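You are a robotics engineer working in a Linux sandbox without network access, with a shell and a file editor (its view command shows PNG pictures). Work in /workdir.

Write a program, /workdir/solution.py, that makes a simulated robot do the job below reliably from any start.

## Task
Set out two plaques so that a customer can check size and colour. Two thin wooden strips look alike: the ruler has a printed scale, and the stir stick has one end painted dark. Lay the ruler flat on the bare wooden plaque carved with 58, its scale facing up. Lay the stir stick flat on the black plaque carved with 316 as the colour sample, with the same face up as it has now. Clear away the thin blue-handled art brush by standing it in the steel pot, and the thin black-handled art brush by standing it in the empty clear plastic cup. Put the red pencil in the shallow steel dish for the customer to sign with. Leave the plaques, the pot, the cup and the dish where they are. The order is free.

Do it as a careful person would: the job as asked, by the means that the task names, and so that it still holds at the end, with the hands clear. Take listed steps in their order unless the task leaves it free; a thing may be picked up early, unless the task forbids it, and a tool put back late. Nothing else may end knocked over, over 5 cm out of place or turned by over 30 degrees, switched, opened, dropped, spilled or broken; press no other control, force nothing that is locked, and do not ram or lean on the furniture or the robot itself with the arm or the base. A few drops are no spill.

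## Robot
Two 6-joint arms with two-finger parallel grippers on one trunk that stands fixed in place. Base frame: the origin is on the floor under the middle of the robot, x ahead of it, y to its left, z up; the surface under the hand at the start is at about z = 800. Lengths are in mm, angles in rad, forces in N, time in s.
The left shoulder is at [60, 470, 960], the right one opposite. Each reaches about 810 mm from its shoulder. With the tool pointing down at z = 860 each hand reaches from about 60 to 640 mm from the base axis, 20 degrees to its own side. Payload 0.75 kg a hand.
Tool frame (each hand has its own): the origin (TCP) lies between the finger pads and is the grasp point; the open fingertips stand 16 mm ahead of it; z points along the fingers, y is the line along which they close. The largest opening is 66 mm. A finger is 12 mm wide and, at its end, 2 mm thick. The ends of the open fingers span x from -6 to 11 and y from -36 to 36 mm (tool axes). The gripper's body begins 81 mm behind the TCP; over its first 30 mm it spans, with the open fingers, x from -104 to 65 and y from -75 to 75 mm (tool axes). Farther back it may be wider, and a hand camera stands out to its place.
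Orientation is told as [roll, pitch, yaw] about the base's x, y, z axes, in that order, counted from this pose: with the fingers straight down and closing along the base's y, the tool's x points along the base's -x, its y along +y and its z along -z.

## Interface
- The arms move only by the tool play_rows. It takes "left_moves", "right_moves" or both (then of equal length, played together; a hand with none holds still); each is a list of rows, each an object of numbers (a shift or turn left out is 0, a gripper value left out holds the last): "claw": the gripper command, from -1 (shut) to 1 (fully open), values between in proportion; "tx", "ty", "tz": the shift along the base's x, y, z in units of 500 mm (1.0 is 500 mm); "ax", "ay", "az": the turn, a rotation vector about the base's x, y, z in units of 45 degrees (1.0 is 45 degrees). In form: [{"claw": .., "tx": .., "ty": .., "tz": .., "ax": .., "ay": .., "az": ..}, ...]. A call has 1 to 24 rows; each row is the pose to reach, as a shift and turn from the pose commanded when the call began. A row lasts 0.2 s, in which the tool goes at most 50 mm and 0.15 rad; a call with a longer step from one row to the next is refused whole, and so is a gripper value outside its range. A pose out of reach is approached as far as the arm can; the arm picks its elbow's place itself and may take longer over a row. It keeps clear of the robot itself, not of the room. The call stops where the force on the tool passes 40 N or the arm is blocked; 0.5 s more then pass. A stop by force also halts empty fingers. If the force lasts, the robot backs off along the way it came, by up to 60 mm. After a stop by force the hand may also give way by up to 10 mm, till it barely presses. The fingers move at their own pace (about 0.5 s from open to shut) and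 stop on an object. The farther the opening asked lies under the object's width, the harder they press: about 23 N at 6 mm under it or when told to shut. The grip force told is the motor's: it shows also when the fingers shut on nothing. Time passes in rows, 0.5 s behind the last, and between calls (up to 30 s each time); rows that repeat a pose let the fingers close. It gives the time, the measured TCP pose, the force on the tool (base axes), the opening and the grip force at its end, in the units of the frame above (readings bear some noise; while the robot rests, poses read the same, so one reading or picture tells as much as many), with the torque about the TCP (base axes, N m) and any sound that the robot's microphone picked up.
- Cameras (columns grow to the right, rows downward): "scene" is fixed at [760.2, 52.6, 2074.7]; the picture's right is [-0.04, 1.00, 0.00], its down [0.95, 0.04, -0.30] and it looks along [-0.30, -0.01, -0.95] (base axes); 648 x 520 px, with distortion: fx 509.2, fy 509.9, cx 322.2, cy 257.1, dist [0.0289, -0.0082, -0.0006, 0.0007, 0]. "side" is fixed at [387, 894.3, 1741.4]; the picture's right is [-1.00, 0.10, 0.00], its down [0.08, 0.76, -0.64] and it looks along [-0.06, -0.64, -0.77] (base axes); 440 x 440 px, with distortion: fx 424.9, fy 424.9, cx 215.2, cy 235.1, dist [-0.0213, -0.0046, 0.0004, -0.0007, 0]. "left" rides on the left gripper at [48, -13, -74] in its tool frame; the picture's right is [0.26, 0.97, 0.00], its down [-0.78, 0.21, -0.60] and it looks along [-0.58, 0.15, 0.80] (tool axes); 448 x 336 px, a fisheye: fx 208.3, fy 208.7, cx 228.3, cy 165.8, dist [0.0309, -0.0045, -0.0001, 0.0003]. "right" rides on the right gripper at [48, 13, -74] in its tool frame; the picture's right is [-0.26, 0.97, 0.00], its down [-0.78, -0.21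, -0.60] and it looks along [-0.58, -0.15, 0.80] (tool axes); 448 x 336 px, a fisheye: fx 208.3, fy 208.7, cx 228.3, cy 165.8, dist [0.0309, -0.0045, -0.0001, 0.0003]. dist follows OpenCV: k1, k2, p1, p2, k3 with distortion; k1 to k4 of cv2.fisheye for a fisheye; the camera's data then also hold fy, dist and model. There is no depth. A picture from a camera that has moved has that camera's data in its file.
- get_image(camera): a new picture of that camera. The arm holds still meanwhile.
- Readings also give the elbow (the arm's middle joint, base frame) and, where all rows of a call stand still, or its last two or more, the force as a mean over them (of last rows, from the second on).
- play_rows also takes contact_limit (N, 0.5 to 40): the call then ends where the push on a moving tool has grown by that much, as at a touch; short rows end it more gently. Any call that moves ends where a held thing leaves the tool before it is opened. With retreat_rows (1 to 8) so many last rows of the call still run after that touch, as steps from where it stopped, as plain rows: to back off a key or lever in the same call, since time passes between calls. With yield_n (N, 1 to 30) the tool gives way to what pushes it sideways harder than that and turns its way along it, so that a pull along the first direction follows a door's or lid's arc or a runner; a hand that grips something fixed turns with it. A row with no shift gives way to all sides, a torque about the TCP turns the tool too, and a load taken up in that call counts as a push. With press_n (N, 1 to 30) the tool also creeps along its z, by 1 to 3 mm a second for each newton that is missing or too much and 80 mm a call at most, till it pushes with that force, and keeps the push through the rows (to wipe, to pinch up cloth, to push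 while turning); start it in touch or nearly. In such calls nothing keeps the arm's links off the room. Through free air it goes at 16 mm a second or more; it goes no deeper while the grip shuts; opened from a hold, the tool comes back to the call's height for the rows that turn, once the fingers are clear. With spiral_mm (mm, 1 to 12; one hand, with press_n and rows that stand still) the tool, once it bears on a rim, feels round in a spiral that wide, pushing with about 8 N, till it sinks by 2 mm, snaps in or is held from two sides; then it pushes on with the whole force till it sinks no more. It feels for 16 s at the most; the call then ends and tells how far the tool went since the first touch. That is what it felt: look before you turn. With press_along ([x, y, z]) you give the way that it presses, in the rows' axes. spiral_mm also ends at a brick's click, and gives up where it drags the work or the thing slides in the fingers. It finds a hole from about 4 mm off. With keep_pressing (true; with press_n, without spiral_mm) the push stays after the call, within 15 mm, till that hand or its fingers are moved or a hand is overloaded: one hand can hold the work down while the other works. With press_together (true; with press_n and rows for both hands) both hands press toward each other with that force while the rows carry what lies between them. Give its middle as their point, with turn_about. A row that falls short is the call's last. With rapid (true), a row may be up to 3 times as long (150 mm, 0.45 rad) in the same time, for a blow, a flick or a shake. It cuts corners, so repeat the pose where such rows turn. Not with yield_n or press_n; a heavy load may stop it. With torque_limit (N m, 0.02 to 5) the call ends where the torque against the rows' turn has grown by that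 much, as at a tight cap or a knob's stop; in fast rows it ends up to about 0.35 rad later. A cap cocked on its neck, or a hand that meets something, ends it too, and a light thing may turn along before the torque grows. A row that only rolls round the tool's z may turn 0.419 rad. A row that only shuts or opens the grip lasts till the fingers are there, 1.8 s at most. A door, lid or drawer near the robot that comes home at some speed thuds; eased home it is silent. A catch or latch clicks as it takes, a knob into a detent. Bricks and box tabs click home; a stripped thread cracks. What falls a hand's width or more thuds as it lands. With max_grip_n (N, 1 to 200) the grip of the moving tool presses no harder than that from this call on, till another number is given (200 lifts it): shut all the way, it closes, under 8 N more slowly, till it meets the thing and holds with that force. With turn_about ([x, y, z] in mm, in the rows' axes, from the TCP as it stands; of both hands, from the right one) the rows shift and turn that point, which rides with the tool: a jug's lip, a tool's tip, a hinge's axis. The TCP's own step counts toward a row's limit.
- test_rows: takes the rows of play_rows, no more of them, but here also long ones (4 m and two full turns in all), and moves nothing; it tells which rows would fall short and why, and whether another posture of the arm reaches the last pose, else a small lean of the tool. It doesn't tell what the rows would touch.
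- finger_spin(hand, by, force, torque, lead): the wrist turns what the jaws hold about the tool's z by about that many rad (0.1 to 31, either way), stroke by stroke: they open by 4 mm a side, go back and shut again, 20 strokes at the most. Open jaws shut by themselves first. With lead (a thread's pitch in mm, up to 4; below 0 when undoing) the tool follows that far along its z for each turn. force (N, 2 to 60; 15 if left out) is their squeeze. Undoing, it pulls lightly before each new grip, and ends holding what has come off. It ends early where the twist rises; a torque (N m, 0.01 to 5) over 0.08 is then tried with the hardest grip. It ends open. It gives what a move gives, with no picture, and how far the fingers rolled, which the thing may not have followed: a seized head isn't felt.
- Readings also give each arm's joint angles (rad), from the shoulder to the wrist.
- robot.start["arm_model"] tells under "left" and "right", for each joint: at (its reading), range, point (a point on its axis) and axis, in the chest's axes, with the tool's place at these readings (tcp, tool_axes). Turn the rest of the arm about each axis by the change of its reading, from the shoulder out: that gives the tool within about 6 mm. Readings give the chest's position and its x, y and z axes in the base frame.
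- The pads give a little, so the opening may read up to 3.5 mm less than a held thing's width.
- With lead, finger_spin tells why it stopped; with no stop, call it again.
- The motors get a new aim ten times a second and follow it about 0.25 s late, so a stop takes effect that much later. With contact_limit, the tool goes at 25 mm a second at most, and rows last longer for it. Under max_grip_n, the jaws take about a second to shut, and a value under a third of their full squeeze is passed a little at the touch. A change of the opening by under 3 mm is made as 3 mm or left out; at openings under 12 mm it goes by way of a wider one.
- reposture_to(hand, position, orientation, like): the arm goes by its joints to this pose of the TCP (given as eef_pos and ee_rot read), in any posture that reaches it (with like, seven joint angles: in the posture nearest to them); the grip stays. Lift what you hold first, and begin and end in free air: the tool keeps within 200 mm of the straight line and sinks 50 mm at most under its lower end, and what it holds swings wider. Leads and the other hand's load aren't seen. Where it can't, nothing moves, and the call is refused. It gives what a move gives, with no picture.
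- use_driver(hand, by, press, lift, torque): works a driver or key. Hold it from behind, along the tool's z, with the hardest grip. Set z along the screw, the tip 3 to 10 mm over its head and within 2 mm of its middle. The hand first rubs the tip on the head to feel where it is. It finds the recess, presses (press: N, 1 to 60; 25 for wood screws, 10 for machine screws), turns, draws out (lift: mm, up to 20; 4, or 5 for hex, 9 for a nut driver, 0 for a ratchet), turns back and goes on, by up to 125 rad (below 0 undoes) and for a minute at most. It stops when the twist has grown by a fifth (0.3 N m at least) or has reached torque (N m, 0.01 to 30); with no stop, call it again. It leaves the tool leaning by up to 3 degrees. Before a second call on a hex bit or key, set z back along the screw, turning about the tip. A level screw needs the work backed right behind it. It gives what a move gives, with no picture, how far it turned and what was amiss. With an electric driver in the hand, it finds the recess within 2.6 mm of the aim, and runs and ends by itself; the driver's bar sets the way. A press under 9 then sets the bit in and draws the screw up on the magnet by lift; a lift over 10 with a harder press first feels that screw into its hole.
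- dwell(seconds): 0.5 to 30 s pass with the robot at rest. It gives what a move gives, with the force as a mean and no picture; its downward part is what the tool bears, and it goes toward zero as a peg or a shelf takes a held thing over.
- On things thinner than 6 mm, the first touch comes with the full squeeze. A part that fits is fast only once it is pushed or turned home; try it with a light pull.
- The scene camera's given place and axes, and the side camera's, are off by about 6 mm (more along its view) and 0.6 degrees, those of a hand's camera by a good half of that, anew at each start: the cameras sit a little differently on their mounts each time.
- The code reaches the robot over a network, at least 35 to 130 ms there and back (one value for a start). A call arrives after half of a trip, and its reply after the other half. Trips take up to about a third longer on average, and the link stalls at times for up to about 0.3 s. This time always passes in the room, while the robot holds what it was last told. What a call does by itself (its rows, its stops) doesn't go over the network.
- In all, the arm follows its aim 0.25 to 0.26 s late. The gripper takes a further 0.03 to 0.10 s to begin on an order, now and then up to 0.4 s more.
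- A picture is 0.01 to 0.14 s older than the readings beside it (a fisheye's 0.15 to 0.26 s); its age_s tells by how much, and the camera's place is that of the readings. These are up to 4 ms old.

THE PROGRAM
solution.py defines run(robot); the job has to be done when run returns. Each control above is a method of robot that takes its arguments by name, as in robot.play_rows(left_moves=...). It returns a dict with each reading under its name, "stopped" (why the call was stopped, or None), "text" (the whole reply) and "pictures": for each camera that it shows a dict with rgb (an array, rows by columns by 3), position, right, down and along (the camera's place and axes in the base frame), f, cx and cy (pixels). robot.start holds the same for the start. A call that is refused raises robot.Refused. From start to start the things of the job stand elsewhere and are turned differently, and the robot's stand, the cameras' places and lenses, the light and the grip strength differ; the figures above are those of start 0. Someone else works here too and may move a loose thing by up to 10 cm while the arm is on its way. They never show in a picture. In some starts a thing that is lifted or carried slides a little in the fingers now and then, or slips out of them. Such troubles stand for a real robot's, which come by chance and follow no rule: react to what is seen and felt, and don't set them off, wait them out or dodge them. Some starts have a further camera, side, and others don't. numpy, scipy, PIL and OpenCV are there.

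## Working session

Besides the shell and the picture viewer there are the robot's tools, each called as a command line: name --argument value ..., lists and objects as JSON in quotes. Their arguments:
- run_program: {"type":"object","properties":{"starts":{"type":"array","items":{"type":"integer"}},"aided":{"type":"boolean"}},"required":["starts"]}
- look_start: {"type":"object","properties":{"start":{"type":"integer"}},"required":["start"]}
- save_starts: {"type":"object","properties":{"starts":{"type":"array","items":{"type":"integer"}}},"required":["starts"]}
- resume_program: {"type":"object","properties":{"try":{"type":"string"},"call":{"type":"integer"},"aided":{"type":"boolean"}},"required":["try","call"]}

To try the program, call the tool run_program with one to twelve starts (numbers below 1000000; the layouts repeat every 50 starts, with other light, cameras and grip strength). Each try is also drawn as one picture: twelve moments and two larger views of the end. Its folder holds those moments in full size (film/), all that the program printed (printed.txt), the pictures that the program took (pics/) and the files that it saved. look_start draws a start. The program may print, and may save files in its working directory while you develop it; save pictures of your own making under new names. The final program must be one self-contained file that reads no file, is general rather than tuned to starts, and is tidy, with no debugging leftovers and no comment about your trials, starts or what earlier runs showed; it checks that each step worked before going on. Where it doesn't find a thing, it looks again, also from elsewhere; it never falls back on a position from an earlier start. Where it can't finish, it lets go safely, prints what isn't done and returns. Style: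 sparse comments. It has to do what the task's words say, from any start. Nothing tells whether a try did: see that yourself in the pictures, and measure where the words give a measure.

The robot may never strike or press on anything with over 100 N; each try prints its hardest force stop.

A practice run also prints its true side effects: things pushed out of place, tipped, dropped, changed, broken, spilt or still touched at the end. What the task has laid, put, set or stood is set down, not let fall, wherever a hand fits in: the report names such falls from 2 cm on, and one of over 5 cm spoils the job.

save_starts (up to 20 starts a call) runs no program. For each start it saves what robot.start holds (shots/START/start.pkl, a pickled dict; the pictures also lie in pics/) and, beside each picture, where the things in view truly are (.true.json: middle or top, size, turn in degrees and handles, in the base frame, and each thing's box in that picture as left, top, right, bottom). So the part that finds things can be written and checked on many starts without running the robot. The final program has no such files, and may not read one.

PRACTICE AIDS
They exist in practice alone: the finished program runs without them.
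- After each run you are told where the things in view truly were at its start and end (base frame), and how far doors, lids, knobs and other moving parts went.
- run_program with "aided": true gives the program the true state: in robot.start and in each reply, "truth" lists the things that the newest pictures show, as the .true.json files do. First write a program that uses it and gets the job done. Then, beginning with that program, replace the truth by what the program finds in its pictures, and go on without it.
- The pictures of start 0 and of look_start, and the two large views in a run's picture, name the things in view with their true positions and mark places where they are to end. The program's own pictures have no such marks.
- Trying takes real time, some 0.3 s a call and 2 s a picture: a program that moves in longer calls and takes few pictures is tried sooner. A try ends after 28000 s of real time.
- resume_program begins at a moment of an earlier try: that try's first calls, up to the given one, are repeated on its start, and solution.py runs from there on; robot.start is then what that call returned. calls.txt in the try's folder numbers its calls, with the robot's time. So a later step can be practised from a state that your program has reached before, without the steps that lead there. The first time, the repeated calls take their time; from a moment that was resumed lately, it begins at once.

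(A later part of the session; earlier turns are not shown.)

View /workdir/view/h.png

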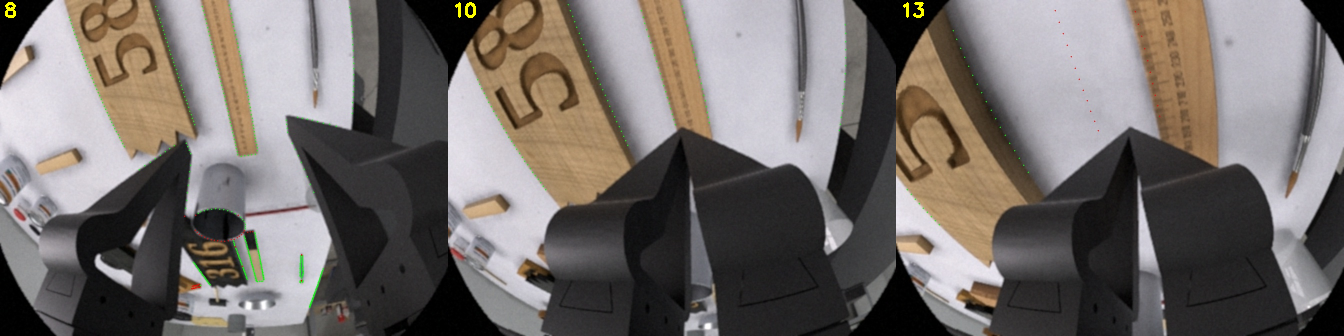

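```bash
cd /workdir; ls; wc -l src/*.py; cat src/a_geometry.py src/b_things.py
```

```text
dev
pics
runs
shots
solution.py
src
start0
view
  233 src/a_geometry.py
  232 src/b_things.py
  197 src/c_search.py
  334 src/d_world.py
  281 src/e_plan.py
  104 src/f_arm.py
  281 src/g_job.py
 1662 total
"""Lays the ruler and the stir stick on their plaques, stands the brushes and puts the pencil in the dish.

The scene camera finds the things. The hand cameras follow their edges, which also tells where the
hands truly are, and every grasp and release is steered by that. Lengths in mm, angles in rad.
"""
import collections
import contextlib
import copy
import dataclasses
import functools
import itertools

import cv2
import numpy as np
from scipy import ndimage, optimize
from scipy.spatial.transform import Rotation

TABLE = 800.0
UP = np.array([0.0, 0.0, 1.0])
DOWN = np.diag([-1.0, 1.0, -1.0])
SIDE = {"left": -1, "right": 1}


# ---------------------------------------------------------------- geometry

def rot(vector):
    return Rotation.from_rotvec(vector).as_matrix()


def turn_of(matrix):
    return Rotation.from_matrix(np.array(matrix)).as_rotvec()


def rot_about(axis, angle):
    i, j = (axis + 1) % 3, (axis + 2) % 3
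    R = np.zeros(np.shape(angle) + (3, 3))
    R[..., axis, axis] = 1
    R[..., i, i] = R[..., j, j] = np.cos(angle)
    R[..., j, i], R[..., i, j] = np.sin(angle), -np.sin(angle)
    return R


rot_x, rot_y, rot_z = (functools.partial(rot_about, axis) for axis in range(3))


def norm(vector):
    return np.linalg.norm(vector, axis=-1)


def unit(vector):
    return vector / np.maximum(norm(vector), 1e-9)[..., None]


def dots(a, b):
    return (a * b).sum(-1)


def ramp(value, low, high):
    return np.clip((value - float(low)) / float(high - low), 0, 1)


def vectors(*parts):
    return np.stack(np.broadcast_arrays(*parts), -1).astype(float)


def combinations(*choices):
    return np.array(list(itertools.product(*choices)), float).T


class Pose:
    """A place and three axes, the columns of R; or an array of such poses."""

    def __init__(self, p, R):
        self.p = np.asarray(p, float)
        self.R = np.broadcast_to(R, self.p.shape + (3,))

    def __getitem__(self, index):
        return Pose(self.p[index], self.R[index])

    def __matmul__(self, inner):
        return Pose(self.p + dots(self.R, inner.p[..., None, :]), self.R @ inner.R)

    @property
    def yaw(self):
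        return np.arctan2(self.R[..., 1, 0], self.R[..., 0, 0])

    def inverse(self):
        back = np.swapaxes(self.R, -1, -2)
        return Pose(-dots(back, self.p[..., None, :]), back)

    def place(self, points):
        return np.asarray(points) @ np.swapaxes(self.R, -1, -2) + (self.p if self.p.ndim == 1 else self.p[..., None, :])

    def local(self, points):
        return (np.asarray(points) - self.p) @ self.R

    def shifted(self, shift):
        return Pose(self.p + shift, self.R)

    def twisted(self, twist):
        return Pose(self.p + twist[:3], rot(twist[3:]) @ self.R)

    def twist_to(self, end):
        return np.r_[end.p - self.p, turn_of(end.R @ self.R.T)]


class View:
    """A picture with its lens and the camera's pose."""

    def __init__(self, picture):
        self.rgb = picture["rgb"].astype(np.float32)
        self.pose = Pose(picture["position"], Rotation.from_matrix(
            np.column_stack([picture["right"], picture["down"], picture["along"]])).as_matrix())
        self.focal = np.array([picture["f"], picture.get("fy", picture["f"])])
        self.middle = np.array([picture["cx"], picture["cy"]])
        self.dist = np.r_[picture.get("dist", []), np.zeros(5)]
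        self.fisheye = picture.get("model") == "fisheye"

    def at(self, pose):
        view = copy.copy(self)
        view.pose = pose
        return view

    def project(self, points):
        x, y, z = np.moveaxis(self.pose.local(points), -1, 0)
        k = self.dist
        if self.fisheye:
            r = np.maximum(np.hypot(x, y), 1e-9)
            angle = np.minimum(np.arctan2(r, z), 1.7)
            scale = angle * np.polyval([k[3], k[2], k[1], k[0], 1], angle ** 2) / r
            u, v = x * scale, y * scale
        else:
            a, b = (np.clip(c / np.maximum(z, 1), -1.5, 1.5) for c in (x, y))
            r2 = a * a + b * b
            scale = np.polyval([k[4], k[1], k[0], 1], r2)
            u = a * scale + 2 * k[2] * a * b + k[3] * (r2 + 2 * a * a)
            v = b * scale + k[2] * (r2 + 2 * b * b) + 2 * k[3] * a * b
        return np.stack([u, v], -1) * self.focal + self.middle

    def shows(self, pixels, margin=4):
        size = np.array(self.rgb.shape[1::-1])
        inside = ((pixels > margin) & (pixels < size - 1 - margin)).all(-1)
        if self.fisheye:
            inside &= np.linalg.norm(pixels - self.middle, axis=-1) < size[0] / 2 - margin
        return inside

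    def colours(self, pixels):
        flat = pixels.reshape(len(pixels), -1, 2).astype(np.float32)
        colours = cv2.remap(self.rgb, flat[..., 0], flat[..., 1], cv2.INTER_LINEAR, borderMode=cv2.BORDER_REPLICATE)
        return colours.reshape(*pixels.shape[:-1], 3)

    def changes(self, earlier, points):
        """From 0 to 1, how much each point looks unlike it did in an earlier picture of the same camera."""
        difference = copy.copy(self)
        difference.rgb = cv2.GaussianBlur(self.rgb - earlier.rgb, (0, 0), 0.8)
        grain = np.median(norm(difference.rgb))
        return ramp(norm(difference.colours(self.project(points))), 2 * grain + 4, 3 * grain + 9)


# ---------------------------------------------------------------- the arms' kinematics and shape

UPPER_ARM, FOREARM, HAND, BEND = 305.9, 300.0, 199.7, 0.1974
LOWEST, HIGHEST = np.array([[-2.0, -1.5, 0.62, -2.0, 0.4, -2.8], [2.0, 1.12, 2.95, 2.0, 2.08, 2.8]])
JOINT_ENDS = np.array([[-3.0, -1.75, 0.1, -3.0, -1.75, -3.0], [3.0, 1.19, 3.05, 3.0, 2.15, 3.0]])
FINGERTIP = np.array([3.7, 0, 16.3])


def other(hand):
    return "left" if hand == "right" else "right"


def shoulder(hand):
    return np.array([60.0, -470.0 * SIDE[hand], 960.0])


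def skeleton(hand, joints):
    """The elbow, the wrist and the tool's pose."""
    q, side = np.moveaxis(joints, -1, 0), SIDE[hand]
    fore = rot_z(side * q[0]) @ rot_y(q[1] + q[2])
    elbow = shoulder(hand) + UPPER_ARM * (rot_z(side * q[0]) @ rot_y(q[1] + BEND))[..., 2]
    wrist = elbow + FOREARM * fore[..., 2]
    R = fore @ rot_z(side * q[3]) @ rot_y(q[4]) @ rot_z(side * q[5])
    return elbow, wrist, Pose(wrist + HAND * R[..., 2], R)


def tool_at(hand, joints):
    return skeleton(hand, joints)[2]


def joints_for(hand, tool):
    """The joint angles for a tool pose; the arm is stretched out toward one that is too far."""
    wrist, side = tool.p - HAND * tool.R[..., 2] - shoulder(hand), SIDE[hand]
    bend = np.arccos(np.clip((dots(wrist, wrist) - UPPER_ARM ** 2 - FOREARM ** 2) / (2 * UPPER_ARM * FOREARM), -1, 1))
    lean = np.arctan2(norm(wrist[..., :2]), wrist[..., 2]) - np.arctan2(FOREARM * np.sin(bend), UPPER_ARM + FOREARM * np.cos(bend))
    heading = np.arctan2(wrist[..., 1], wrist[..., 0])
    M = rot_y(-lean - bend) @ rot_z(-heading) @ tool.R
    return vectors(side * heading, lean - BEND, bend + BEND, side * np.arctan2(M[..., 1, 2], M[..., 0, 2]),
                   np.arccos(np.clip(M[..., 2, 2], -1, 1)), side * np.arctan2(M[..., 2, 1], -M[..., 2, 0]))


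def strain(joints):
    """What a posture costs; infinite outside the range in which the arm works well."""
    beyond = np.maximum(np.stack([(1.15 - joints[..., 2]) / 0.25, (0.8 - joints[..., 4]) / 0.25,
                                  (np.abs(joints[..., 5]) - 2.4) / 0.3, np.abs(joints[..., 3]) / 1.5]), 0)
    return np.where(((joints > LOWEST) & (joints < HIGHEST)).all(-1), (beyond ** 2).sum(0), np.inf)


def gripper_balls(opening):
    """Balls (x, y, z, radius) that cover the gripper, in the tool frame."""
    finger = np.array([[0, 1.4, 15, 1.4], [3.7, 1.4, 15, 1.4], [7.4, 1.4, 15, 1.4], [-1, 3, 8, 3], [7, 3, 8, 3],
                       [-2.5, 5, -2, 5], [7, 5, -2, 5], [-4, 8, -15, 8], [7, 8, -15, 8], [-5, 14, -32, 14],
                       [8, 14, -32, 14], [-8, 20, -58, 21], [8, 20, -58, 21], [8, 38, -58, 20]]) + [0, opening / 2, 0, 0]
    body = [[0, y, -100, 27] for y in (-54, -27, 0, 27, 54)] + [
        [45, -14, -88, 24], [45, 14, -88, 24], [42, 0, -122, 28], [-50, 0, -116, 30], [-80, -10, -106, 28],
        [-80, 10, -106, 28], [0, 0, -130, 42], [0, 0, -165, 42]]
    return np.vstack([finger, finger * [1, -1, 1, 1], body])


def arm_balls(hand, joints, opening):
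    """The middles and radii of balls that cover the gripper and the forearm."""
    elbow, wrist, tool = skeleton(hand, joints)
    balls = gripper_balls(opening)
    fore = wrist[..., None, :] + np.linspace(0, 1, 9)[:, None] * (elbow - wrist)[..., None, :]
    return np.concatenate([tool.place(balls[:, :3]), fore], -2), np.r_[balls[:, 3], [42] * 9]


def first_hit(eye, rays, middles, radii):
    """How far each ray runs before it meets one of the balls."""
    along = rays @ (middles - eye).T
    hit = (dots(middles - eye, middles - eye) - along ** 2 < radii ** 2) & (along > 0)
    return np.where(hit, along, np.inf).min(1)


# ---------------------------------------------------------------- the things and their outlines

# Colour mixes in which a thing is darker than the table.
WARM, COLD, RED, GREY = np.array([[-0.6, 0, 1], [1, 0, -0.4], [-0.2, 1, 0], [0.25, 0.25, 0.25]])
FLAT = Pose(TABLE * UP, np.eye(3))


class Edges:
    """Points on an outline, with its direction, the way out of the thing and the mix that shows it.

    An edge is a SIDE or an END against the table, a MARK within the thing, FAINT or against ANY ground.
    """

    FIELDS = ("point", "along", "out", "mix", "kind")
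    SIDE, END, MARK, FAINT, ANY = range(5)

    def __init__(self, point, along, out, mix, kind=SIDE):
        count = len(point)
        self.point, self.along, self.out, self.mix = (np.broadcast_to(v, (count, 3)) for v in (point, along, out, mix))
        self.kind = np.broadcast_to(kind, count).copy()

    def __getitem__(self, chosen):
        return Edges(*(getattr(self, field)[chosen] for field in self.FIELDS))

    @staticmethod
    def join(parts):
        return Edges(*(np.concatenate([getattr(part, field) for part in parts]) for field in Edges.FIELDS))


class Thing:
    """Its x is its long axis and its origin is at its foot; seat is its height and tilt where it lies."""

    faint = False

    def __init__(self, name):
        self.name = name
        self.pose = None
        self.seat = FLAT
        self.settled = False


class Slab(Thing):
    def __init__(self, name, length, width, height, jagged=0):
        super().__init__(name)
        self.length, self.width, self.height, self.jagged = length, width, height, jagged

    def edges(self, view):
        eye, x, y = view.pose.p, self.pose.R[:, 0], self.pose.R[:, 1]
        sides = [(x, y, self.length - 2 * self.jagged, self.width, Edges.SIDE)]
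        if not self.jagged:
            sides.append((y, x, self.width, self.length, Edges.END))
        parts = []
        for (along, across, length, width, kind), sign in itertools.product(sides, (-1, 1)):
            middle = self.pose.p + sign * across * width / 2
            if (eye - middle) @ across * sign < 0:
                middle = middle + self.height * self.pose.R[:, 2]
            spots = np.linspace(5 - length / 2, length / 2 - 5, int(length / 6))
            parts.append(Edges(middle + np.outer(spots, along), along, sign * across, WARM, kind))
        return Edges.join(parts)

    def distance(self, points):
        half = np.array([self.length, self.width, self.height]) / 2
        beyond = np.abs(self.pose.local(points) - half * UP) - half
        return norm(np.maximum(beyond, 0)) + np.minimum(beyond.max(-1), 0)

    def crossing(self, eye, rays):
        eye, rays = self.pose.local(eye), rays @ self.pose.R
        reach = (np.linspace(0, self.height, 3) - eye[2]) / np.minimum(rays[:, 2:], -0.01)
        spots = np.abs(eye[:2] + reach[..., None] * rays[:, None, :2])
        return np.where((spots < np.array([self.length, self.width]) / 2 + 1.5).all(-1), reach, np.inf).min(1)

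    def balls(self):
        x, y = combinations(np.linspace(-0.5, 0.5, 21) * (self.length - 4), np.array([-0.5, 0.5]) * (self.width - 4))
        return vectors(x, y, self.height / 2), np.full(len(x), self.height / 2)

    def holds(self, thing):
        return self.spans(self.pose.local(thing.pose.place(thing.balls()[0])))

    def spans(self, points):
        return (np.abs(points[..., :2]) < [self.length / 2 - 8, self.width / 2 - 2]).all((-1, -2))

    def resting_poses(self, thing):
        """The ways, in its own frame, in which a strip can lie wholly on this plaque."""
        x, y, yaw = combinations(np.linspace(-40, 40, 9), np.linspace(-48, 48, 25), np.radians(np.linspace(-16, 16, 17)))
        poses = Pose(vectors(x, y, self.height), rot_z(yaw))
        return poses[self.spans(poses.place(thing.balls()[0]))]


class Rod(Thing):
    """profile: (place, radius) pairs; plain: spans of even colour; rings: (place, way out) where one ends."""

    def __init__(self, name, profile, plain, rings):
        super().__init__(name)
        self.spots, self.radii = np.array(profile, float).T
        self.plain, self.rings = plain, rings
        self.length = self.spots[-1] - self.spots[0]
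        self.width = self.height = 2 * self.radii.max()

    def radius(self, spot):
        return np.interp(spot, self.spots, self.radii)

    def axis(self, spots):
        return self.pose.place(np.outer(spots, [1, 0, 0]) + UP * self.height / 2)

    def edges(self, view):
        eye, x, parts = view.pose.p, self.pose.R[:, 0], []
        for start, end, mix in self.plain:
            spots = np.linspace(start, end, max(7, int((end - start) / 6)))
            middle = self.axis(spots)
            across = unit(np.cross(x, middle - eye))
            blur = 1.3 * norm(middle - eye) / view.focal[0]
            radius = (self.radius(spots) ** 4 + blur ** 4) ** 0.25
            for out in (across, -across):
                parts.append(Edges(middle + out * radius[:, None], x, out, mix))
        for spot, sign, mix in self.rings:
            middle = self.axis([spot])[0]
            across = unit(np.cross(x, middle - eye))
            points = middle + np.outer([-0.35, 0, 0.35], across) * self.radius(spot) + np.cross(x, across) * self.radius(spot) * 0.85
            parts.append(Edges(points, across * 0.2, sign * x, mix, Edges.END if spot == self.spots[0] else Edges.MARK))
        return Edges.join(parts)

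    def distance(self, points):
        local = self.pose.local(points) - UP * self.height / 2
        spot = np.clip(local[..., 0], self.spots[0], self.spots[-1])
        local[..., 0] -= spot
        return norm(local) - self.radius(spot)

    def crossing(self, eye, rays):
        spots = np.arange(self.spots[0], self.spots[-1], 3.0)
        return first_hit(eye, rays, self.axis(spots), self.radius(spots) + 2)

    def balls(self):
        spots = np.linspace(self.spots[0], self.spots[-1], 21)
        return vectors(spots, 0, self.height / 2), self.radius(spots)


class Vessel(Thing):
    def __init__(self, name, foot, rim, height, clear=False):
        super().__init__(name)
        self.foot, self.rim, self.height, self.faint = foot, rim, height, clear
        self.length = self.width = 2 * rim

    def edges(self, view):
        parts = []
        for radius, height in [(self.rim, self.height)] + [(self.foot, 0)] * self.faint:
            angles = np.linspace(0, 2 * np.pi, int(radius * 1.1), endpoint=False)
            out = np.column_stack([np.cos(angles), np.sin(angles), 0 * angles])
            ring = Edges(self.pose.p + radius * out + height * UP, np.cross(UP, out), out, GREY, Edges.FAINT if self.faint else Edges.SIDE)
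            parts.append(ring[unit(view.pose.p - ring.point)[:, 2] > 0.35])
        return Edges.join(parts)

    def distance(self, points):
        local = np.asarray(points) - self.pose.p
        beside = vectors(norm(local[..., :2]) - self.foot, local[..., 2])
        wall = np.array([self.rim - self.foot, self.height])
        return norm(beside - np.clip(beside @ wall / (wall @ wall), 0, 1)[..., None] * wall)

    def crossing(self, eye, rays):
        shares = np.linspace(0, 1, 12)
        reach = (TABLE + self.height * shares - eye[2]) / np.minimum(rays[:, 2:], -0.01)
        radial = norm(eye[:2] + reach[..., None] * rays[:, None, :2] - self.pose.p[:2])
        return np.where((radial < self.foot + (self.rim - self.foot) * shares + 1.5) & (reach > 0), reach, np.inf).min(1)

    def holds(self, thing):
        return norm(thing.pose.place(thing.balls()[0])[:, :2] - self.pose.p[:2]).min() < self.foot - 5

    def resting_poses(self, thing):
        """The ways, in its own frame, in which a rod can lean on this vessel's rim."""
        heading, skew, inset = combinations(np.radians(np.arange(0, 360, 2)), np.linspace(-0.6, 0.6, 9), (3, 14, 28))
        foot = rot_z(heading + skew)[..., 0] * (inset - self.foot)[:, None] + 4 * UP
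        way = unit(rot_z(heading) @ np.array([self.rim - 4, 0, self.height + 3]) - foot)
        R = rot_z(np.arctan2(way[:, 1], way[:, 0])) @ rot_y(-np.arcsin(way[:, 2]))
        return Pose(foot + R @ np.array([thing.length / 2, 0, -thing.height / 2]), R)


class Border(Thing):
    """An edge of the table, which lies on its +y side."""

    height = 0
    length = 0

    def edges(self, view):
        spots = np.arange(-self.length / 2, self.length / 2, 9.0)
        edges = Edges(self.pose.place(np.outer(spots, [1, 0, 0])), self.pose.R[:, 0], self.pose.R[:, 1], GREY)
        return edges[np.full(len(spots), self.pose.local(view.pose.p)[1] > 0)]

    def crossing(self, eye, rays):
        reach = (TABLE - eye[2]) / np.minimum(rays[:, 2], -0.01)
        return np.where(self.pose.local(eye + reach[:, None] * rays)[:, 1] < 1.5, reach, np.inf)


def make_things():
    brush = [(-112, 1.1), (-82, 2.2), (-42, 3.2), (-2, 4.0), (23, 4.4), (38, 4.2), (51, 3.3), (82.5, 2.8), (90, 3.6), (100, 2.6), (112, 0.9)]
    pencil = [(-88.5, 3.5), (72.5, 3.5), (88.5, 0.6)]

    def art_brush(name, mix):
        return Rod(name, brush, [(-104, 48, mix), (86, 106, WARM)], [(-112, -1, mix), (51, 1, mix), (82.5, -1, WARM)])

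    things = [
        Slab("ruler", 312, 34, 3), Slab("stir stick", 300, 27, 4),
        Slab("bare plaque", 399, 130, 19, jagged=32), Slab("black plaque", 399, 130, 19, jagged=32),
        art_brush("blue brush", COLD), art_brush("black brush", GREY),
        Rod("pencil", pencil, [(-58, 70, WARM)], [(-64, -1, RED), (72.5, 1, RED)]),
        Vessel("pot", 40, 40, 105), Vessel("cup", 35, 46.5, 85, clear=True), Vessel("dish", 64, 74.5, 41),
        Border("near edge"), Border("side edge")]
    return {thing.name: thing for thing in things}


def finger_edges(opening):
    """The outline of both fingertips as the hand's camera sees it, in the tool frame."""
    parts = []
    for sign in (-1, 1):
        corners = (np.array([[15, 15.55, -15], [8.6, 2.75, 16], [8.3, 0.2, 16.3], [-1.16, 0.2, 16.3], [-13.9, 3.6, -20]])
                   + [0, opening / 2, 0]) * [1, sign, 1]
        for start, end, count, out in ((0, 1, 8, [1, sign, 0.5]), (2, 3, 4, [0, -sign, 0]), (3, 4, 8, [0, -sign, 0])):
            a, b = corners[start], corners[end]
            points = a + np.outer(np.linspace(0.15, 0.85, count), b - a)
            parts.append(Edges(points, unit(b - a), unit(np.array(out, float)), GREY))
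    return Edges.join(parts)


def finger_mask(view, tool, opening):
    """Pixels that the fingers may cover."""
    mask = np.zeros(view.rgb.shape[:2], np.uint8)
    for sign in (-1, 1):
        hull = np.array([[8.6, 0, 16.3], [-1.2, 0, 16.3], [8.6, 3, 16], [15, 16, -15], [21, 28, -32], [27, 45, -45],
                         [24, 60, -70], [-14, 3, -20], [-26, 5, -55], [-30, 5, -80], [20, 0, -50], [0, 50, -90]])
        pixels = view.project(tool.place((hull + [0, opening / 2, 0]) * [1, sign, 1]))
        cv2.fillConvexPoly(mask, cv2.convexHull(pixels.round().astype(np.int32)), 1)
    return cv2.dilate(mask, np.ones((9, 9), np.uint8)) > 0
```

```bash
cd /workdir; cat src/c_search.py
```

```text
# ---------------------------------------------------------------- finding the things from above

class TopView:
    """The table as seen straight from above, in colours relative to its own white."""

    CELL = 2.5
    XS, YS = np.arange(150, 880, CELL), np.arange(-800, 780, CELL)
    GRID = np.stack(np.meshgrid(XS, YS, indexing="ij"), -1)

    def __init__(self, view):
        self.view = view
        rgb, self.seen = self.level(TABLE + 3)
        self.white = self.fit_white(rgb)
        self.rgb = np.where(self.seen[..., None], rgb / self.white, 0.5).astype(np.float32)
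        red, green, blue = np.moveaxis(self.rgb, -1, 0)
        self.bare = (self.rgb.min(-1) > 0.72) & (np.ptp(self.rgb, axis=-1) < 0.1)

    def points(self, height):
        return np.dstack([self.GRID, np.full(self.GRID.shape[:2], height)])

    def level(self, height):
        pixels = self.view.project(self.points(height))
        return self.view.colours(pixels), self.view.shows(pixels, 1)

    def fit_white(self, rgb):
        x, y = np.moveaxis((self.GRID - self.GRID.mean((0, 1))) / 700, -1, 0)
        terms = np.stack([1 + 0 * x, x, y, x * x, x * y, y * y], -1)
        few, colours = terms[::4, ::4][self.seen[::4, ::4]], rgb[::4, ::4][self.seen[::4, ::4]]
        white = np.median(colours[colours.min(1) >= np.percentile(colours.min(1), 65)], 0)
        for tolerance in (0.2, 0.1, 0.06):
            table = (np.abs(colours / white - 1) < tolerance).all(1)
            factors = np.linalg.lstsq(few[table], colours[table], rcond=None)[0]
            white = few @ factors
        return np.maximum(terms @ factors, 20)

    def cell(self, points):
        index = np.round((np.asarray(points)[..., :2] - self.GRID[0, 0]) / self.CELL).astype(int)
        return tuple(np.moveaxis(np.clip(index, 0, np.array(self.seen.shape) - 1), -1, 0))

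    def room(self, thing):
        """How far it is from each cell to anything but bare table and that thing."""
        own = thing.distance(self.points(TABLE)) < 10
        return ndimage.distance_transform_edt(ndimage.binary_closing(self.bare | own, np.ones((4, 4)))) * self.CELL

    def border(self, axis):
        """The line where the table begins along x (0) or y (1): its middle, direction and length."""
        table = np.moveaxis(ndimage.binary_opening(self.bare, np.ones((9, 9))), axis, 0)
        grid, seen = np.moveaxis(self.GRID, axis, 0), np.moveaxis(self.seen, axis, 0)
        first, lines = table.argmax(0), np.arange(table.shape[1])
        real = (first > 2) & seen[np.maximum(first - 3, 0), lines]
        points = grid[first, lines][real]
        if len(points) < 60:
            return None
        best = np.zeros(len(points), bool)
        for a, b in np.random.default_rng(0).choice(len(points), (60, 2)):
            way = unit(points[b] - points[a])
            near = np.abs((points - points[a]) @ [-way[1], way[0]]) < 4
            if abs(way[1 - axis]) > 0.9 and near.sum() > best.sum():
                best = near
        if best.sum() < 60:
            return None
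        way = np.linalg.svd(points[best] - points[best].mean(0), full_matrices=False)[2][0]
        way *= np.sign(-way[1] if axis == 0 else way[0])
        reach = np.percentile((points[best] - points[best].mean(0)) @ way, [2, 98])
        middle = points[best].mean(0) + way * reach.mean()
        return np.r_[middle, np.arctan2(way[1], way[0])], np.ptp(reach)

    def long_things(self, things, shown=None):
        """The best (score, x, y, yaw) for plaques, strips and rods; cells that are not shown count as bare."""
        rgb = self.rgb if shown is None else 1 + shown[..., None] * (self.rgb - 1)
        layers = np.dstack([rgb, 0.4 * ramp(self.GRID[..., 0], 730, 790)]).astype(np.float32)
        rows, columns = self.seen.shape
        best = {thing.name: (-np.inf,) for thing in things}
        eye = self.view.pose.p
        for degrees in np.arange(0, 180, 3.0) if things else ():
            c, s = np.cos(np.radians(degrees)), np.sin(np.radians(degrees))
            size = np.array([abs(c) * rows + abs(s) * columns, abs(s) * rows + abs(c) * columns]).astype(int)
            back = np.array([[s, c, 0], [c, -s, 0]])
            back[:, 2] = np.array([columns, rows]) / 2 - back[:, :2] @ size / 2
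            *colours, out_of_reach = cv2.split(cv2.warpAffine(
                layers, back, tuple(size.tolist()), flags=cv2.INTER_LINEAR | cv2.WARP_INVERSE_MAP, borderValue=(0.5,) * 4))
            patterns = Patterns(colours, self.CELL)
            for thing in things:
                for half_turns, score in enumerate(patterns.scores(thing.name)):
                    _, top, _, spot = cv2.minMaxLoc(score - out_of_reach)
                    yaw = np.radians(degrees + 180 * half_turns)
                    if thing.pose and thing.name == "stir stick":
                        top += 0.04 * np.cos(yaw - thing.pose.yaw)
                    if top > best[thing.name][0]:
                        place = self.GRID[0, 0] + (back @ np.r_[spot, 1])[::-1] * self.CELL
                        place += (eye[:2] - place) * (0.7 * thing.height - 3) / (eye[2] - TABLE)
                        best[thing.name] = (top, *place, yaw)
        return best

    def vessel(self, vessel):
        """The best (score, x, y, yaw) for a round thing, from its rim and the shade inside it."""
        rgb = (self.level(TABLE + vessel.height)[0] / self.white).astype(np.float32)
        grey = cv2.GaussianBlur(rgb.mean(-1), (0, 0), 0.8)
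        slope = [cv2.Sobel(grey, cv2.CV_32F, *order, scale=1 / 8) for order in ((0, 1), (1, 0))]
        full = 0.012 if vessel.faint else 0.05
        votes, angles = np.zeros_like(grey), np.linspace(0, 2 * np.pi, 48, endpoint=False)
        for c, s in zip(np.cos(angles).tolist(), np.sin(angles).tolist()):
            outward, around = slope[0] * c + slope[1] * s, np.abs(slope[1] * c - slope[0] * s)
            vote = ramp((np.abs(outward) if vessel.faint else outward) - 1.5 * around, 0, full)
            votes += shift(vote, s * vessel.rim / self.CELL, c * vessel.rim / self.CELL) / len(angles)
        disc = cv2.getStructuringElement(cv2.MORPH_ELLIPSE, (int(1.8 * vessel.rim / self.CELL) | 1,) * 2).astype(np.float32)

        def inside(image):
            return cv2.filter2D(image, -1, disc / disc.sum())

        shade = inside(grey)
        if vessel.faint:
            spread = np.sqrt(np.maximum(inside(grey ** 2) - shade ** 2, 0))
            fits = ramp(shade, 0.6, 0.72) * ramp(shade, 1.0, 0.96) * ramp(spread, 0.17, 0.11)
        else:
            fits = ramp(shade, 0.95, 0.8) * ramp(shade, 0.12, 0.2)
        _, top, _, (column, row) = cv2.minMaxLoc(votes * fits * ramp(inside(np.ptp(rgb, axis=-1)), 0.16, 0.1))
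        return top, self.XS[row], self.YS[column], 0.0


def shift(image, right, down):
    """The image as read so many pixels to the right and down."""
    matrix = np.array([[1, 0, right], [0, 1, down]], float)
    return cv2.warpAffine(image, matrix, image.shape[1::-1], flags=cv2.INTER_LINEAR | cv2.WARP_INVERSE_MAP,
                          borderMode=cv2.BORDER_REPLICATE)


class Patterns:
    """How well each long thing matches a top view, lying along its rows."""

    def __init__(self, colours, cell):
        self.cell = cell
        self.red, self.green, self.blue = colours

    def wood(self):
        return ramp((self.red - self.blue) / (self.red + 0.1), 0.07, 0.17) * ramp(self.red, 0.35, 0.55)

    def dark(self):
        return ramp(self.red, 0.7, 0.45)

    def dark_line(self):
        return self.line(1 - self.green, 0.27)

    def warm_line(self):
        return self.tinted_line(self.red - self.blue, 0.11)

    def blue_line(self):
        return self.tinted_line(self.blue - self.red, 0.07)

    def box(self, image, start, end, width=0, aside=0):
        size = round(abs(end - start) / self.cell) | 1, round(width / self.cell) | 1
        mean = image if size == (1, 1) else cv2.blur(image, size, borderType=cv2.BORDER_CONSTANT)
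        return np.roll(mean, (-round(aside / self.cell), -round((start + end) / 2 / self.cell)), (0, 1))

    def band(self, image, width, flank):
        return self.box(image, 0, 0, width) - (self.box(image, 0, 0, 0, flank) + self.box(image, 0, 0, 0, -flank)) / 2

    def line(self, image, full):
        flanks = np.maximum(self.box(image, 0, 0, 0, 8), self.box(image, 0, 0, 0, -8))
        return ramp(cv2.dilate(image, np.ones((2, 1))) - flanks, 0.2 * full, full)

    def tinted_line(self, tint, full):
        """Where the camera smears colours, such a line shows only as a dark one within a patch of its tint."""
        return np.maximum(self.line(tint, full), self.dark_line * ramp(tint, 0.3 * full, 0.75 * full))

    def two_parts(self, first, first_span, second, second_span, share):
        return [share * self.box(first, *way * np.array(first_span)) + (1 - share) * self.box(second, *way * np.array(second_span))
                for way in (1, -1)]

    def scores(self, name):
        """One map, or one for each way round if the ends are unlike."""
        box = self.box
        if name == "ruler":
            beyond = np.maximum(self.wood, self.dark)
            ends = box(beyond, 160, 180, 27) + box(beyond, -180, -160, 27)
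            return [box(self.band(self.wood, 27, 25), -156, 156) - 0.15 * ends]
        if name == "stir stick":
            return self.two_parts(self.band(self.wood, 20, 21), (-150, 62), self.band(self.dark, 20, 21), (68, 150), 0.6)
        if name == "bare plaque":
            ends = box(self.wood, 183, 225, 120) + box(self.wood, -225, -183, 120)
            return [box(self.band(self.wood, 120, 73), -183, 183) - 0.15 * ends]
        if name == "black plaque":
            solid = np.maximum(self.dark, self.wood)
            ends = np.minimum(box(self.dark, 125, 183, 120), box(self.dark, -183, -125, 120))
            digits = ramp(box(self.wood, -100, 100, 100), 0.05, 0.2)
            return [(box(self.band(solid, 120, 73), -183, 183) + ends + digits) / 3]
        tip = cv2.dilate(self.warm_line, np.ones((3, 1)))
        if name == "pencil":
            return self.two_parts(self.tinted_line(self.red - self.green, 0.09), (-64, 72), tip, (73, 83), 0.94)
        handle = self.blue_line if name == "blue brush" else self.dark_line * (1 - self.blue_line) * (1 - self.warm_line)
        return self.two_parts(handle, (-105, 51), tip, (84, 106), 0.75)
```

```bash
cd /workdir; cat src/g_job.py
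```

```text
# ---------------------------------------------------------------- the job

TARGETS = {"ruler": "bare plaque", "stir stick": "black plaque", "pencil": "dish", "blue brush": "pot", "black brush": "cup"}
LOOKOUTS = [(hand, Pose([x, -y * side, 1090], DOWN)) for x, y in ((280, 400), (330, 150)) for hand, side in SIDE.items()]
MOST_SETBACKS, MOST_ROUNDS = 7, 40


class Job:
    def __init__(self, robot):
        self.robot = robot
        start = robot.start
        self.world = World({hand: read_pose(start, hand).inverse() @ View(start["pictures"][hand]).pose for hand in SIDE})
        self.things = self.world.things
        self.targets = {self.things[name]: self.things[target] for name, target in TARGETS.items()}
        self.arms = {hand: Arm(robot, self.world, hand) for hand in SIDE}
        self.planner = Planner(self.world)
        self.top = None
        self.last_seen, self.taken_at = {}, {}
        self.practised, self.in_place, self.handled, self.sought = set(), set(), set(), set()

    # ------------------------------------------------------------ looking

    def picture(self, camera):
        view = View(self.robot.get_image(camera=camera)["pictures"][camera])
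        if camera in SIDE:
            self.world.moved(camera, view.pose @ self.world.mounts[camera].inverse())
        return view

    def look(self, camera):
        return self.world.look(camera, self.picture(camera))

    def find(self, things, camera, view, top, shown=None, least=0.35):
        """Searches a picture for the things and checks their outlines; those that aren't there lose their pose."""
        found = top.long_things([thing for thing in things if not isinstance(thing, Vessel)], shown)
        found.update({thing.name: top.vessel(thing) for thing in things if isinstance(thing, Vessel)})
        for thing in things:
            score, *place = found[thing.name]
            thing.pose, thing.settled = None, False
            if score > least:
                self.world.put(thing, place, self.world.seat(thing, place) if thing in self.handled else FLAT)
        seen = self.world.look(camera, view) if things else None
        for thing in things:
            if seen[thing.name].refutes(0.45 if found[thing.name][0] < 0.7 else 0.2, 8):
                thing.pose = None

    def trace(self, thing, view):
        """Tells from what has changed since a thing was last seen whether it is in its place now, or where else."""
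        target, now, laid, share = self.targets[thing], self.top.view, thing.settled, 0
        earlier, footprint = self.last_seen[thing]
        if target.pose:
            poses = target.pose @ target.resting_poses(thing)
            shares = now.changes(earlier, poses.place(thing.balls()[0][4:] * [1, 0.6, 1])).mean(-1)
            share, resting = shares.max(), poses[shares.argmax()]
        if share < 0.6 or not laid or thing not in self.in_place:
            shown = np.maximum(now.changes(earlier, self.top.points(TABLE + 3)), footprint)
            self.find([thing], "scene", view, self.top, shown, 0.8 if laid and share >= 0.6 else 0.35)
        if share < 0.6 or thing.pose and not thing.settled and not target.holds(thing):
            self.in_place.discard(thing)
            return
        self.in_place.add(thing)
        if laid or isinstance(thing, Rod) or self.planner.setbacks[thing] > 3:
            thing.pose, thing.settled = resting, True
        elif not thing.pose:
            # A strip that fell onto its plaque is taken up again and laid down properly.
            self.world.put(thing, [*resting.p[:2], resting.yaw], Pose(resting.p * UP, np.eye(3)))

    def survey(self):
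        """Brings what is known of every thing up to date, with the arms out of the scene camera's way."""
        self.park()
        world, view = self.world, self.picture("scene")
        seen = world.look("scene", view)
        self.top = TopView(world.true_view("scene", view))
        astray = [thing for thing in [*self.targets.values(), *self.targets]
                  if not is_there(seen, thing, 0.7 if thing in self.targets else 0.45)]
        for axis, name in enumerate(("near edge", "side edge")):
            border = None if self.things[name].pose else self.top.border(axis)
            if border:
                world.put(self.things[name], border[0])
                self.things[name].length = border[1]
        self.find([thing for thing in astray if thing not in self.last_seen], "scene", view, self.top)
        for thing in astray:
            if thing in self.last_seen:
                self.trace(thing, view)
        for thing in self.targets:
            if thing.pose and not thing.settled and thing.seat.p[2] < TABLE + 1:
                self.last_seen[thing] = view, thing.distance(self.top.points(TABLE + 3)) < 28
        if set(self.lost()) - self.sought:
            self.look_around()
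        self.sought = set(self.lost())

    def lost(self):
        return [thing for thing in [*self.targets.values(), *self.targets] if not thing.pose]

    def find_from(self, hand, view, things):
        top = TopView(self.world.true_view(hand, view))
        shown = self.world.sight(hand, top.view)(top.points(TABLE).reshape(-1, 3)).reshape(top.seen.shape)
        self.find(things, hand, view, top, shown)

    def look_around(self):
        for hand, lookout in LOOKOUTS:
            if self.lost():
                self.travel(self.arms[hand], lookout, 66)
                view = self.picture(hand)
                self.world.look(hand, view)
                self.find_from(hand, view, self.lost())
                self.park()

    def confirm(self, hand, thing):
        view = self.picture(hand)
        state = self.world.state()
        self.world.loosen(thing.name, [2, 2, 0.005])
        if not is_there(self.world.look(hand, view), thing, 0.6):
            self.world.restore(state)
            if self.planner.setbacks[thing] and self.arms[hand].tool.p[2] > TABLE + HOVER / 2:
                self.find_from(hand, view, [thing])
            raise Setback(f"the {thing.name} is not where it was")

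    def check_delivery(self, hand, target):
        thing, seen = self.world.held[hand], self.look(hand)
        if target in self.targets.values():
            if seen[thing.name].refutes(0.5, 6) or seen[thing.name, "ends"].refutes(0.25, 3) or self.world.swing(hand) > 0.2:
                raise Setback(f"the {thing.name} has shifted in the fingers")
            if seen[target.name].refutes(0.35, 15) or self.look("scene")[target.name].refutes(0.35, 6):
                raise Setback(f"the {target.name} is not where it was")

    # ------------------------------------------------------------ moving

    def travel(self, arm, pose, opening=None):
        stops = self.planner.route(arm.hand, pose, max(arm.opening, opening or 0))
        arm.follow(stops, 28 if self.world.held[arm.hand] else 42, opening)

    def park(self):
        for hand, arm in self.arms.items():
            if not arm.is_at(PARKED[hand], 30) and not self.world.held[hand]:
                self.travel(arm, PARKED[hand], 66)

    def approach(self, plan, opening):
        """Comes down on a thing step by step, looking at it on the way, until the fingertips touch."""
        arm, thing = self.arms[plan.hand], plan.thing

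        def above(height):
            return (thing.pose @ plan.grasp).shifted(height * UP)

        if plan.hand not in self.practised:
            self.travel(arm, raised(plan.hand, above(0), TABLE + 220), jaw_gap(thing))
            self.confirm(plan.hand, thing)
            self.practised.add(plan.hand)
        self.travel(arm, raised(plan.hand, above(0), above(HOVER).p[2]), opening)
        self.confirm(plan.hand, thing)
        arm.settle(above(35), 4)
        for _ in range(3):
            arm.settle(above(11), 1.3)
            self.confirm(plan.hand, thing)
            if arm.is_at(above(11), 2.2):
                break
        self.handled.add(thing)
        self.in_place.discard(thing)
        arm.touch(above(0))

    def drag(self, plan):
        arm = self.arms[plan.hand]
        self.approach(plan, 0)
        arm.follow(between(arm.tool, arm.tool.shifted(plan.entry), 10), step=4, push=LIGHT_PUSH)
        arm.slide(arm.tool.shifted(45 * UP), 10)

    def pick(self, plan):
        arm, thing = self.arms[plan.hand], plan.thing
        self.approach(plan, jaw_gap(thing))
        arm.grip()
        if not 0.45 * thing.width < arm.opening < thing.width + 4:
            raise Setback(f"the fingers did not get hold of the {thing.name}")
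        self.world.loosen(self.planner.bed(thing).name, [6, 6, 0.02])
        self.world.take(plan.hand, thing)
        self.taken_at[plan.hand] = arm.tool
        arm.slide(arm.tool.shifted(35 * UP), 10)
        self.look(plan.hand)

    def deliver(self, plan):
        hand, thing, target = plan.hand, plan.thing, plan.target
        arm, world = self.arms[hand], self.world

        def on_way(share):
            return target.pose @ plan.goal.shifted(share * plan.entry) @ world.grip(hand).inverse()

        self.travel(arm, on_way(1))
        self.check_delivery(hand, target)
        if isinstance(target, Vessel):
            arm.settle(on_way(1), 3)
            arm.settle(on_way(0.4), 3)
            self.check_delivery(hand, target)
            arm.settle(on_way(0.12), 2, tries=3)
            arm.settle(on_way(0), 2.5, tries=2)
        else:
            arm.settle(on_way(0.4), 3)
            arm.settle(on_way(0), 1.5, tries=3)
        thing.settled = target in self.targets.values()
        self.let_go(arm)

    def let_go(self, arm):
        thing, self.world.held[arm.hand] = self.world.held[arm.hand], None
        if not thing.settled:
            place = [*thing.pose.p[:2], thing.pose.yaw]
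            self.world.put(thing, place, self.world.seat(thing, place))
        arm.set_opening(thing.width + (11 if isinstance(thing, Slab) else 20))
        arm.slide(arm.tool.shifted(-50 * arm.tool.R[:, 2]), 12)

    def put_back(self):
        """Lays what a hand still holds down where it was taken from, by a high way, as it may dangle."""
        for hand, arm in self.arms.items():
            if self.world.held[hand]:
                place = self.taken_at[hand]
                for pose in (raised(hand, arm.tool, TABLE + 290), raised(hand, place, TABLE + 290), place.shifted(35 * UP)):
                    self.travel(arm, pose)
                arm.settle(place.shifted(14 * UP), 3)
                arm.settle(place.shifted(2.5 * UP), 1.5, tries=3)
                self.let_go(arm)

    def back_off(self):
        """After a setback: frees the fingers of whatever they have caught, and lifts the hands."""
        for hand, arm in self.arms.items():
            if arm.tool.p[2] < TABLE + 250:
                if not self.world.held[hand] and arm.opening > 2:
                    arm.set_opening(arm.opening + 10 * arm.squeezing)
                arm.slide(raised(hand, arm.tool, arm.tool.p[2] + 60), 10)

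    # ------------------------------------------------------------ deciding

    def next_plan(self):
        planner = self.planner
        waiting = [thing for thing, target in self.targets.items()
                   if thing.pose and target.pose and not thing.settled and planner.setbacks[thing] < MOST_SETBACKS]
        plans = []
        for thing in sorted(waiting, key=lambda thing: planner.setbacks[thing] // 3):
            plans.append(planner.plan(thing, self.targets[thing], self.top))
            if plans[-1] and plans[-1].cost < 22:
                break
        return cheapest(plans)

    def carry_out(self, plan):
        if plan.drag:
            return self.drag(plan)
        self.pick(plan)
        onward = self.planner.onward(plan.hand, plan.target)
        if not onward:
            raise Setback(f"the {plan.thing.name} cannot be taken on as it lies in the fingers")
        self.deliver(onward)

    def work(self):
        for _ in range(MOST_ROUNDS):
            plan = None
            try:
                self.put_back()
                self.survey()
                plan = self.next_plan()
                if not plan:
                    break
                self.carry_out(plan)
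            except (Setback, np.linalg.LinAlgError) as setback:
                print(f"Trying again: {setback}.")
                self.planner.setbacks[plan and plan.thing] += 1
                with contextlib.suppress(Setback):
                    self.back_off()

    def wind_up(self):
        for step in (self.put_back, self.back_off, self.park):
            with contextlib.suppress(Setback):
                step()


def is_there(seen, thing, share):
    outline, ends = seen[thing.name], seen[thing.name, "ends"]
    return outline.confirms(share - 0.15 * ends.confirms(0.8, 3), 8) and not ends.refutes(0.25, 3)


def run(robot):
    job = Job(robot)
    job.work()
    job.wind_up()
    for thing, target in job.targets.items():
        if thing not in job.in_place:
            print(f"Not done: the {thing.name} is not in its place at the {target.name}.")
```

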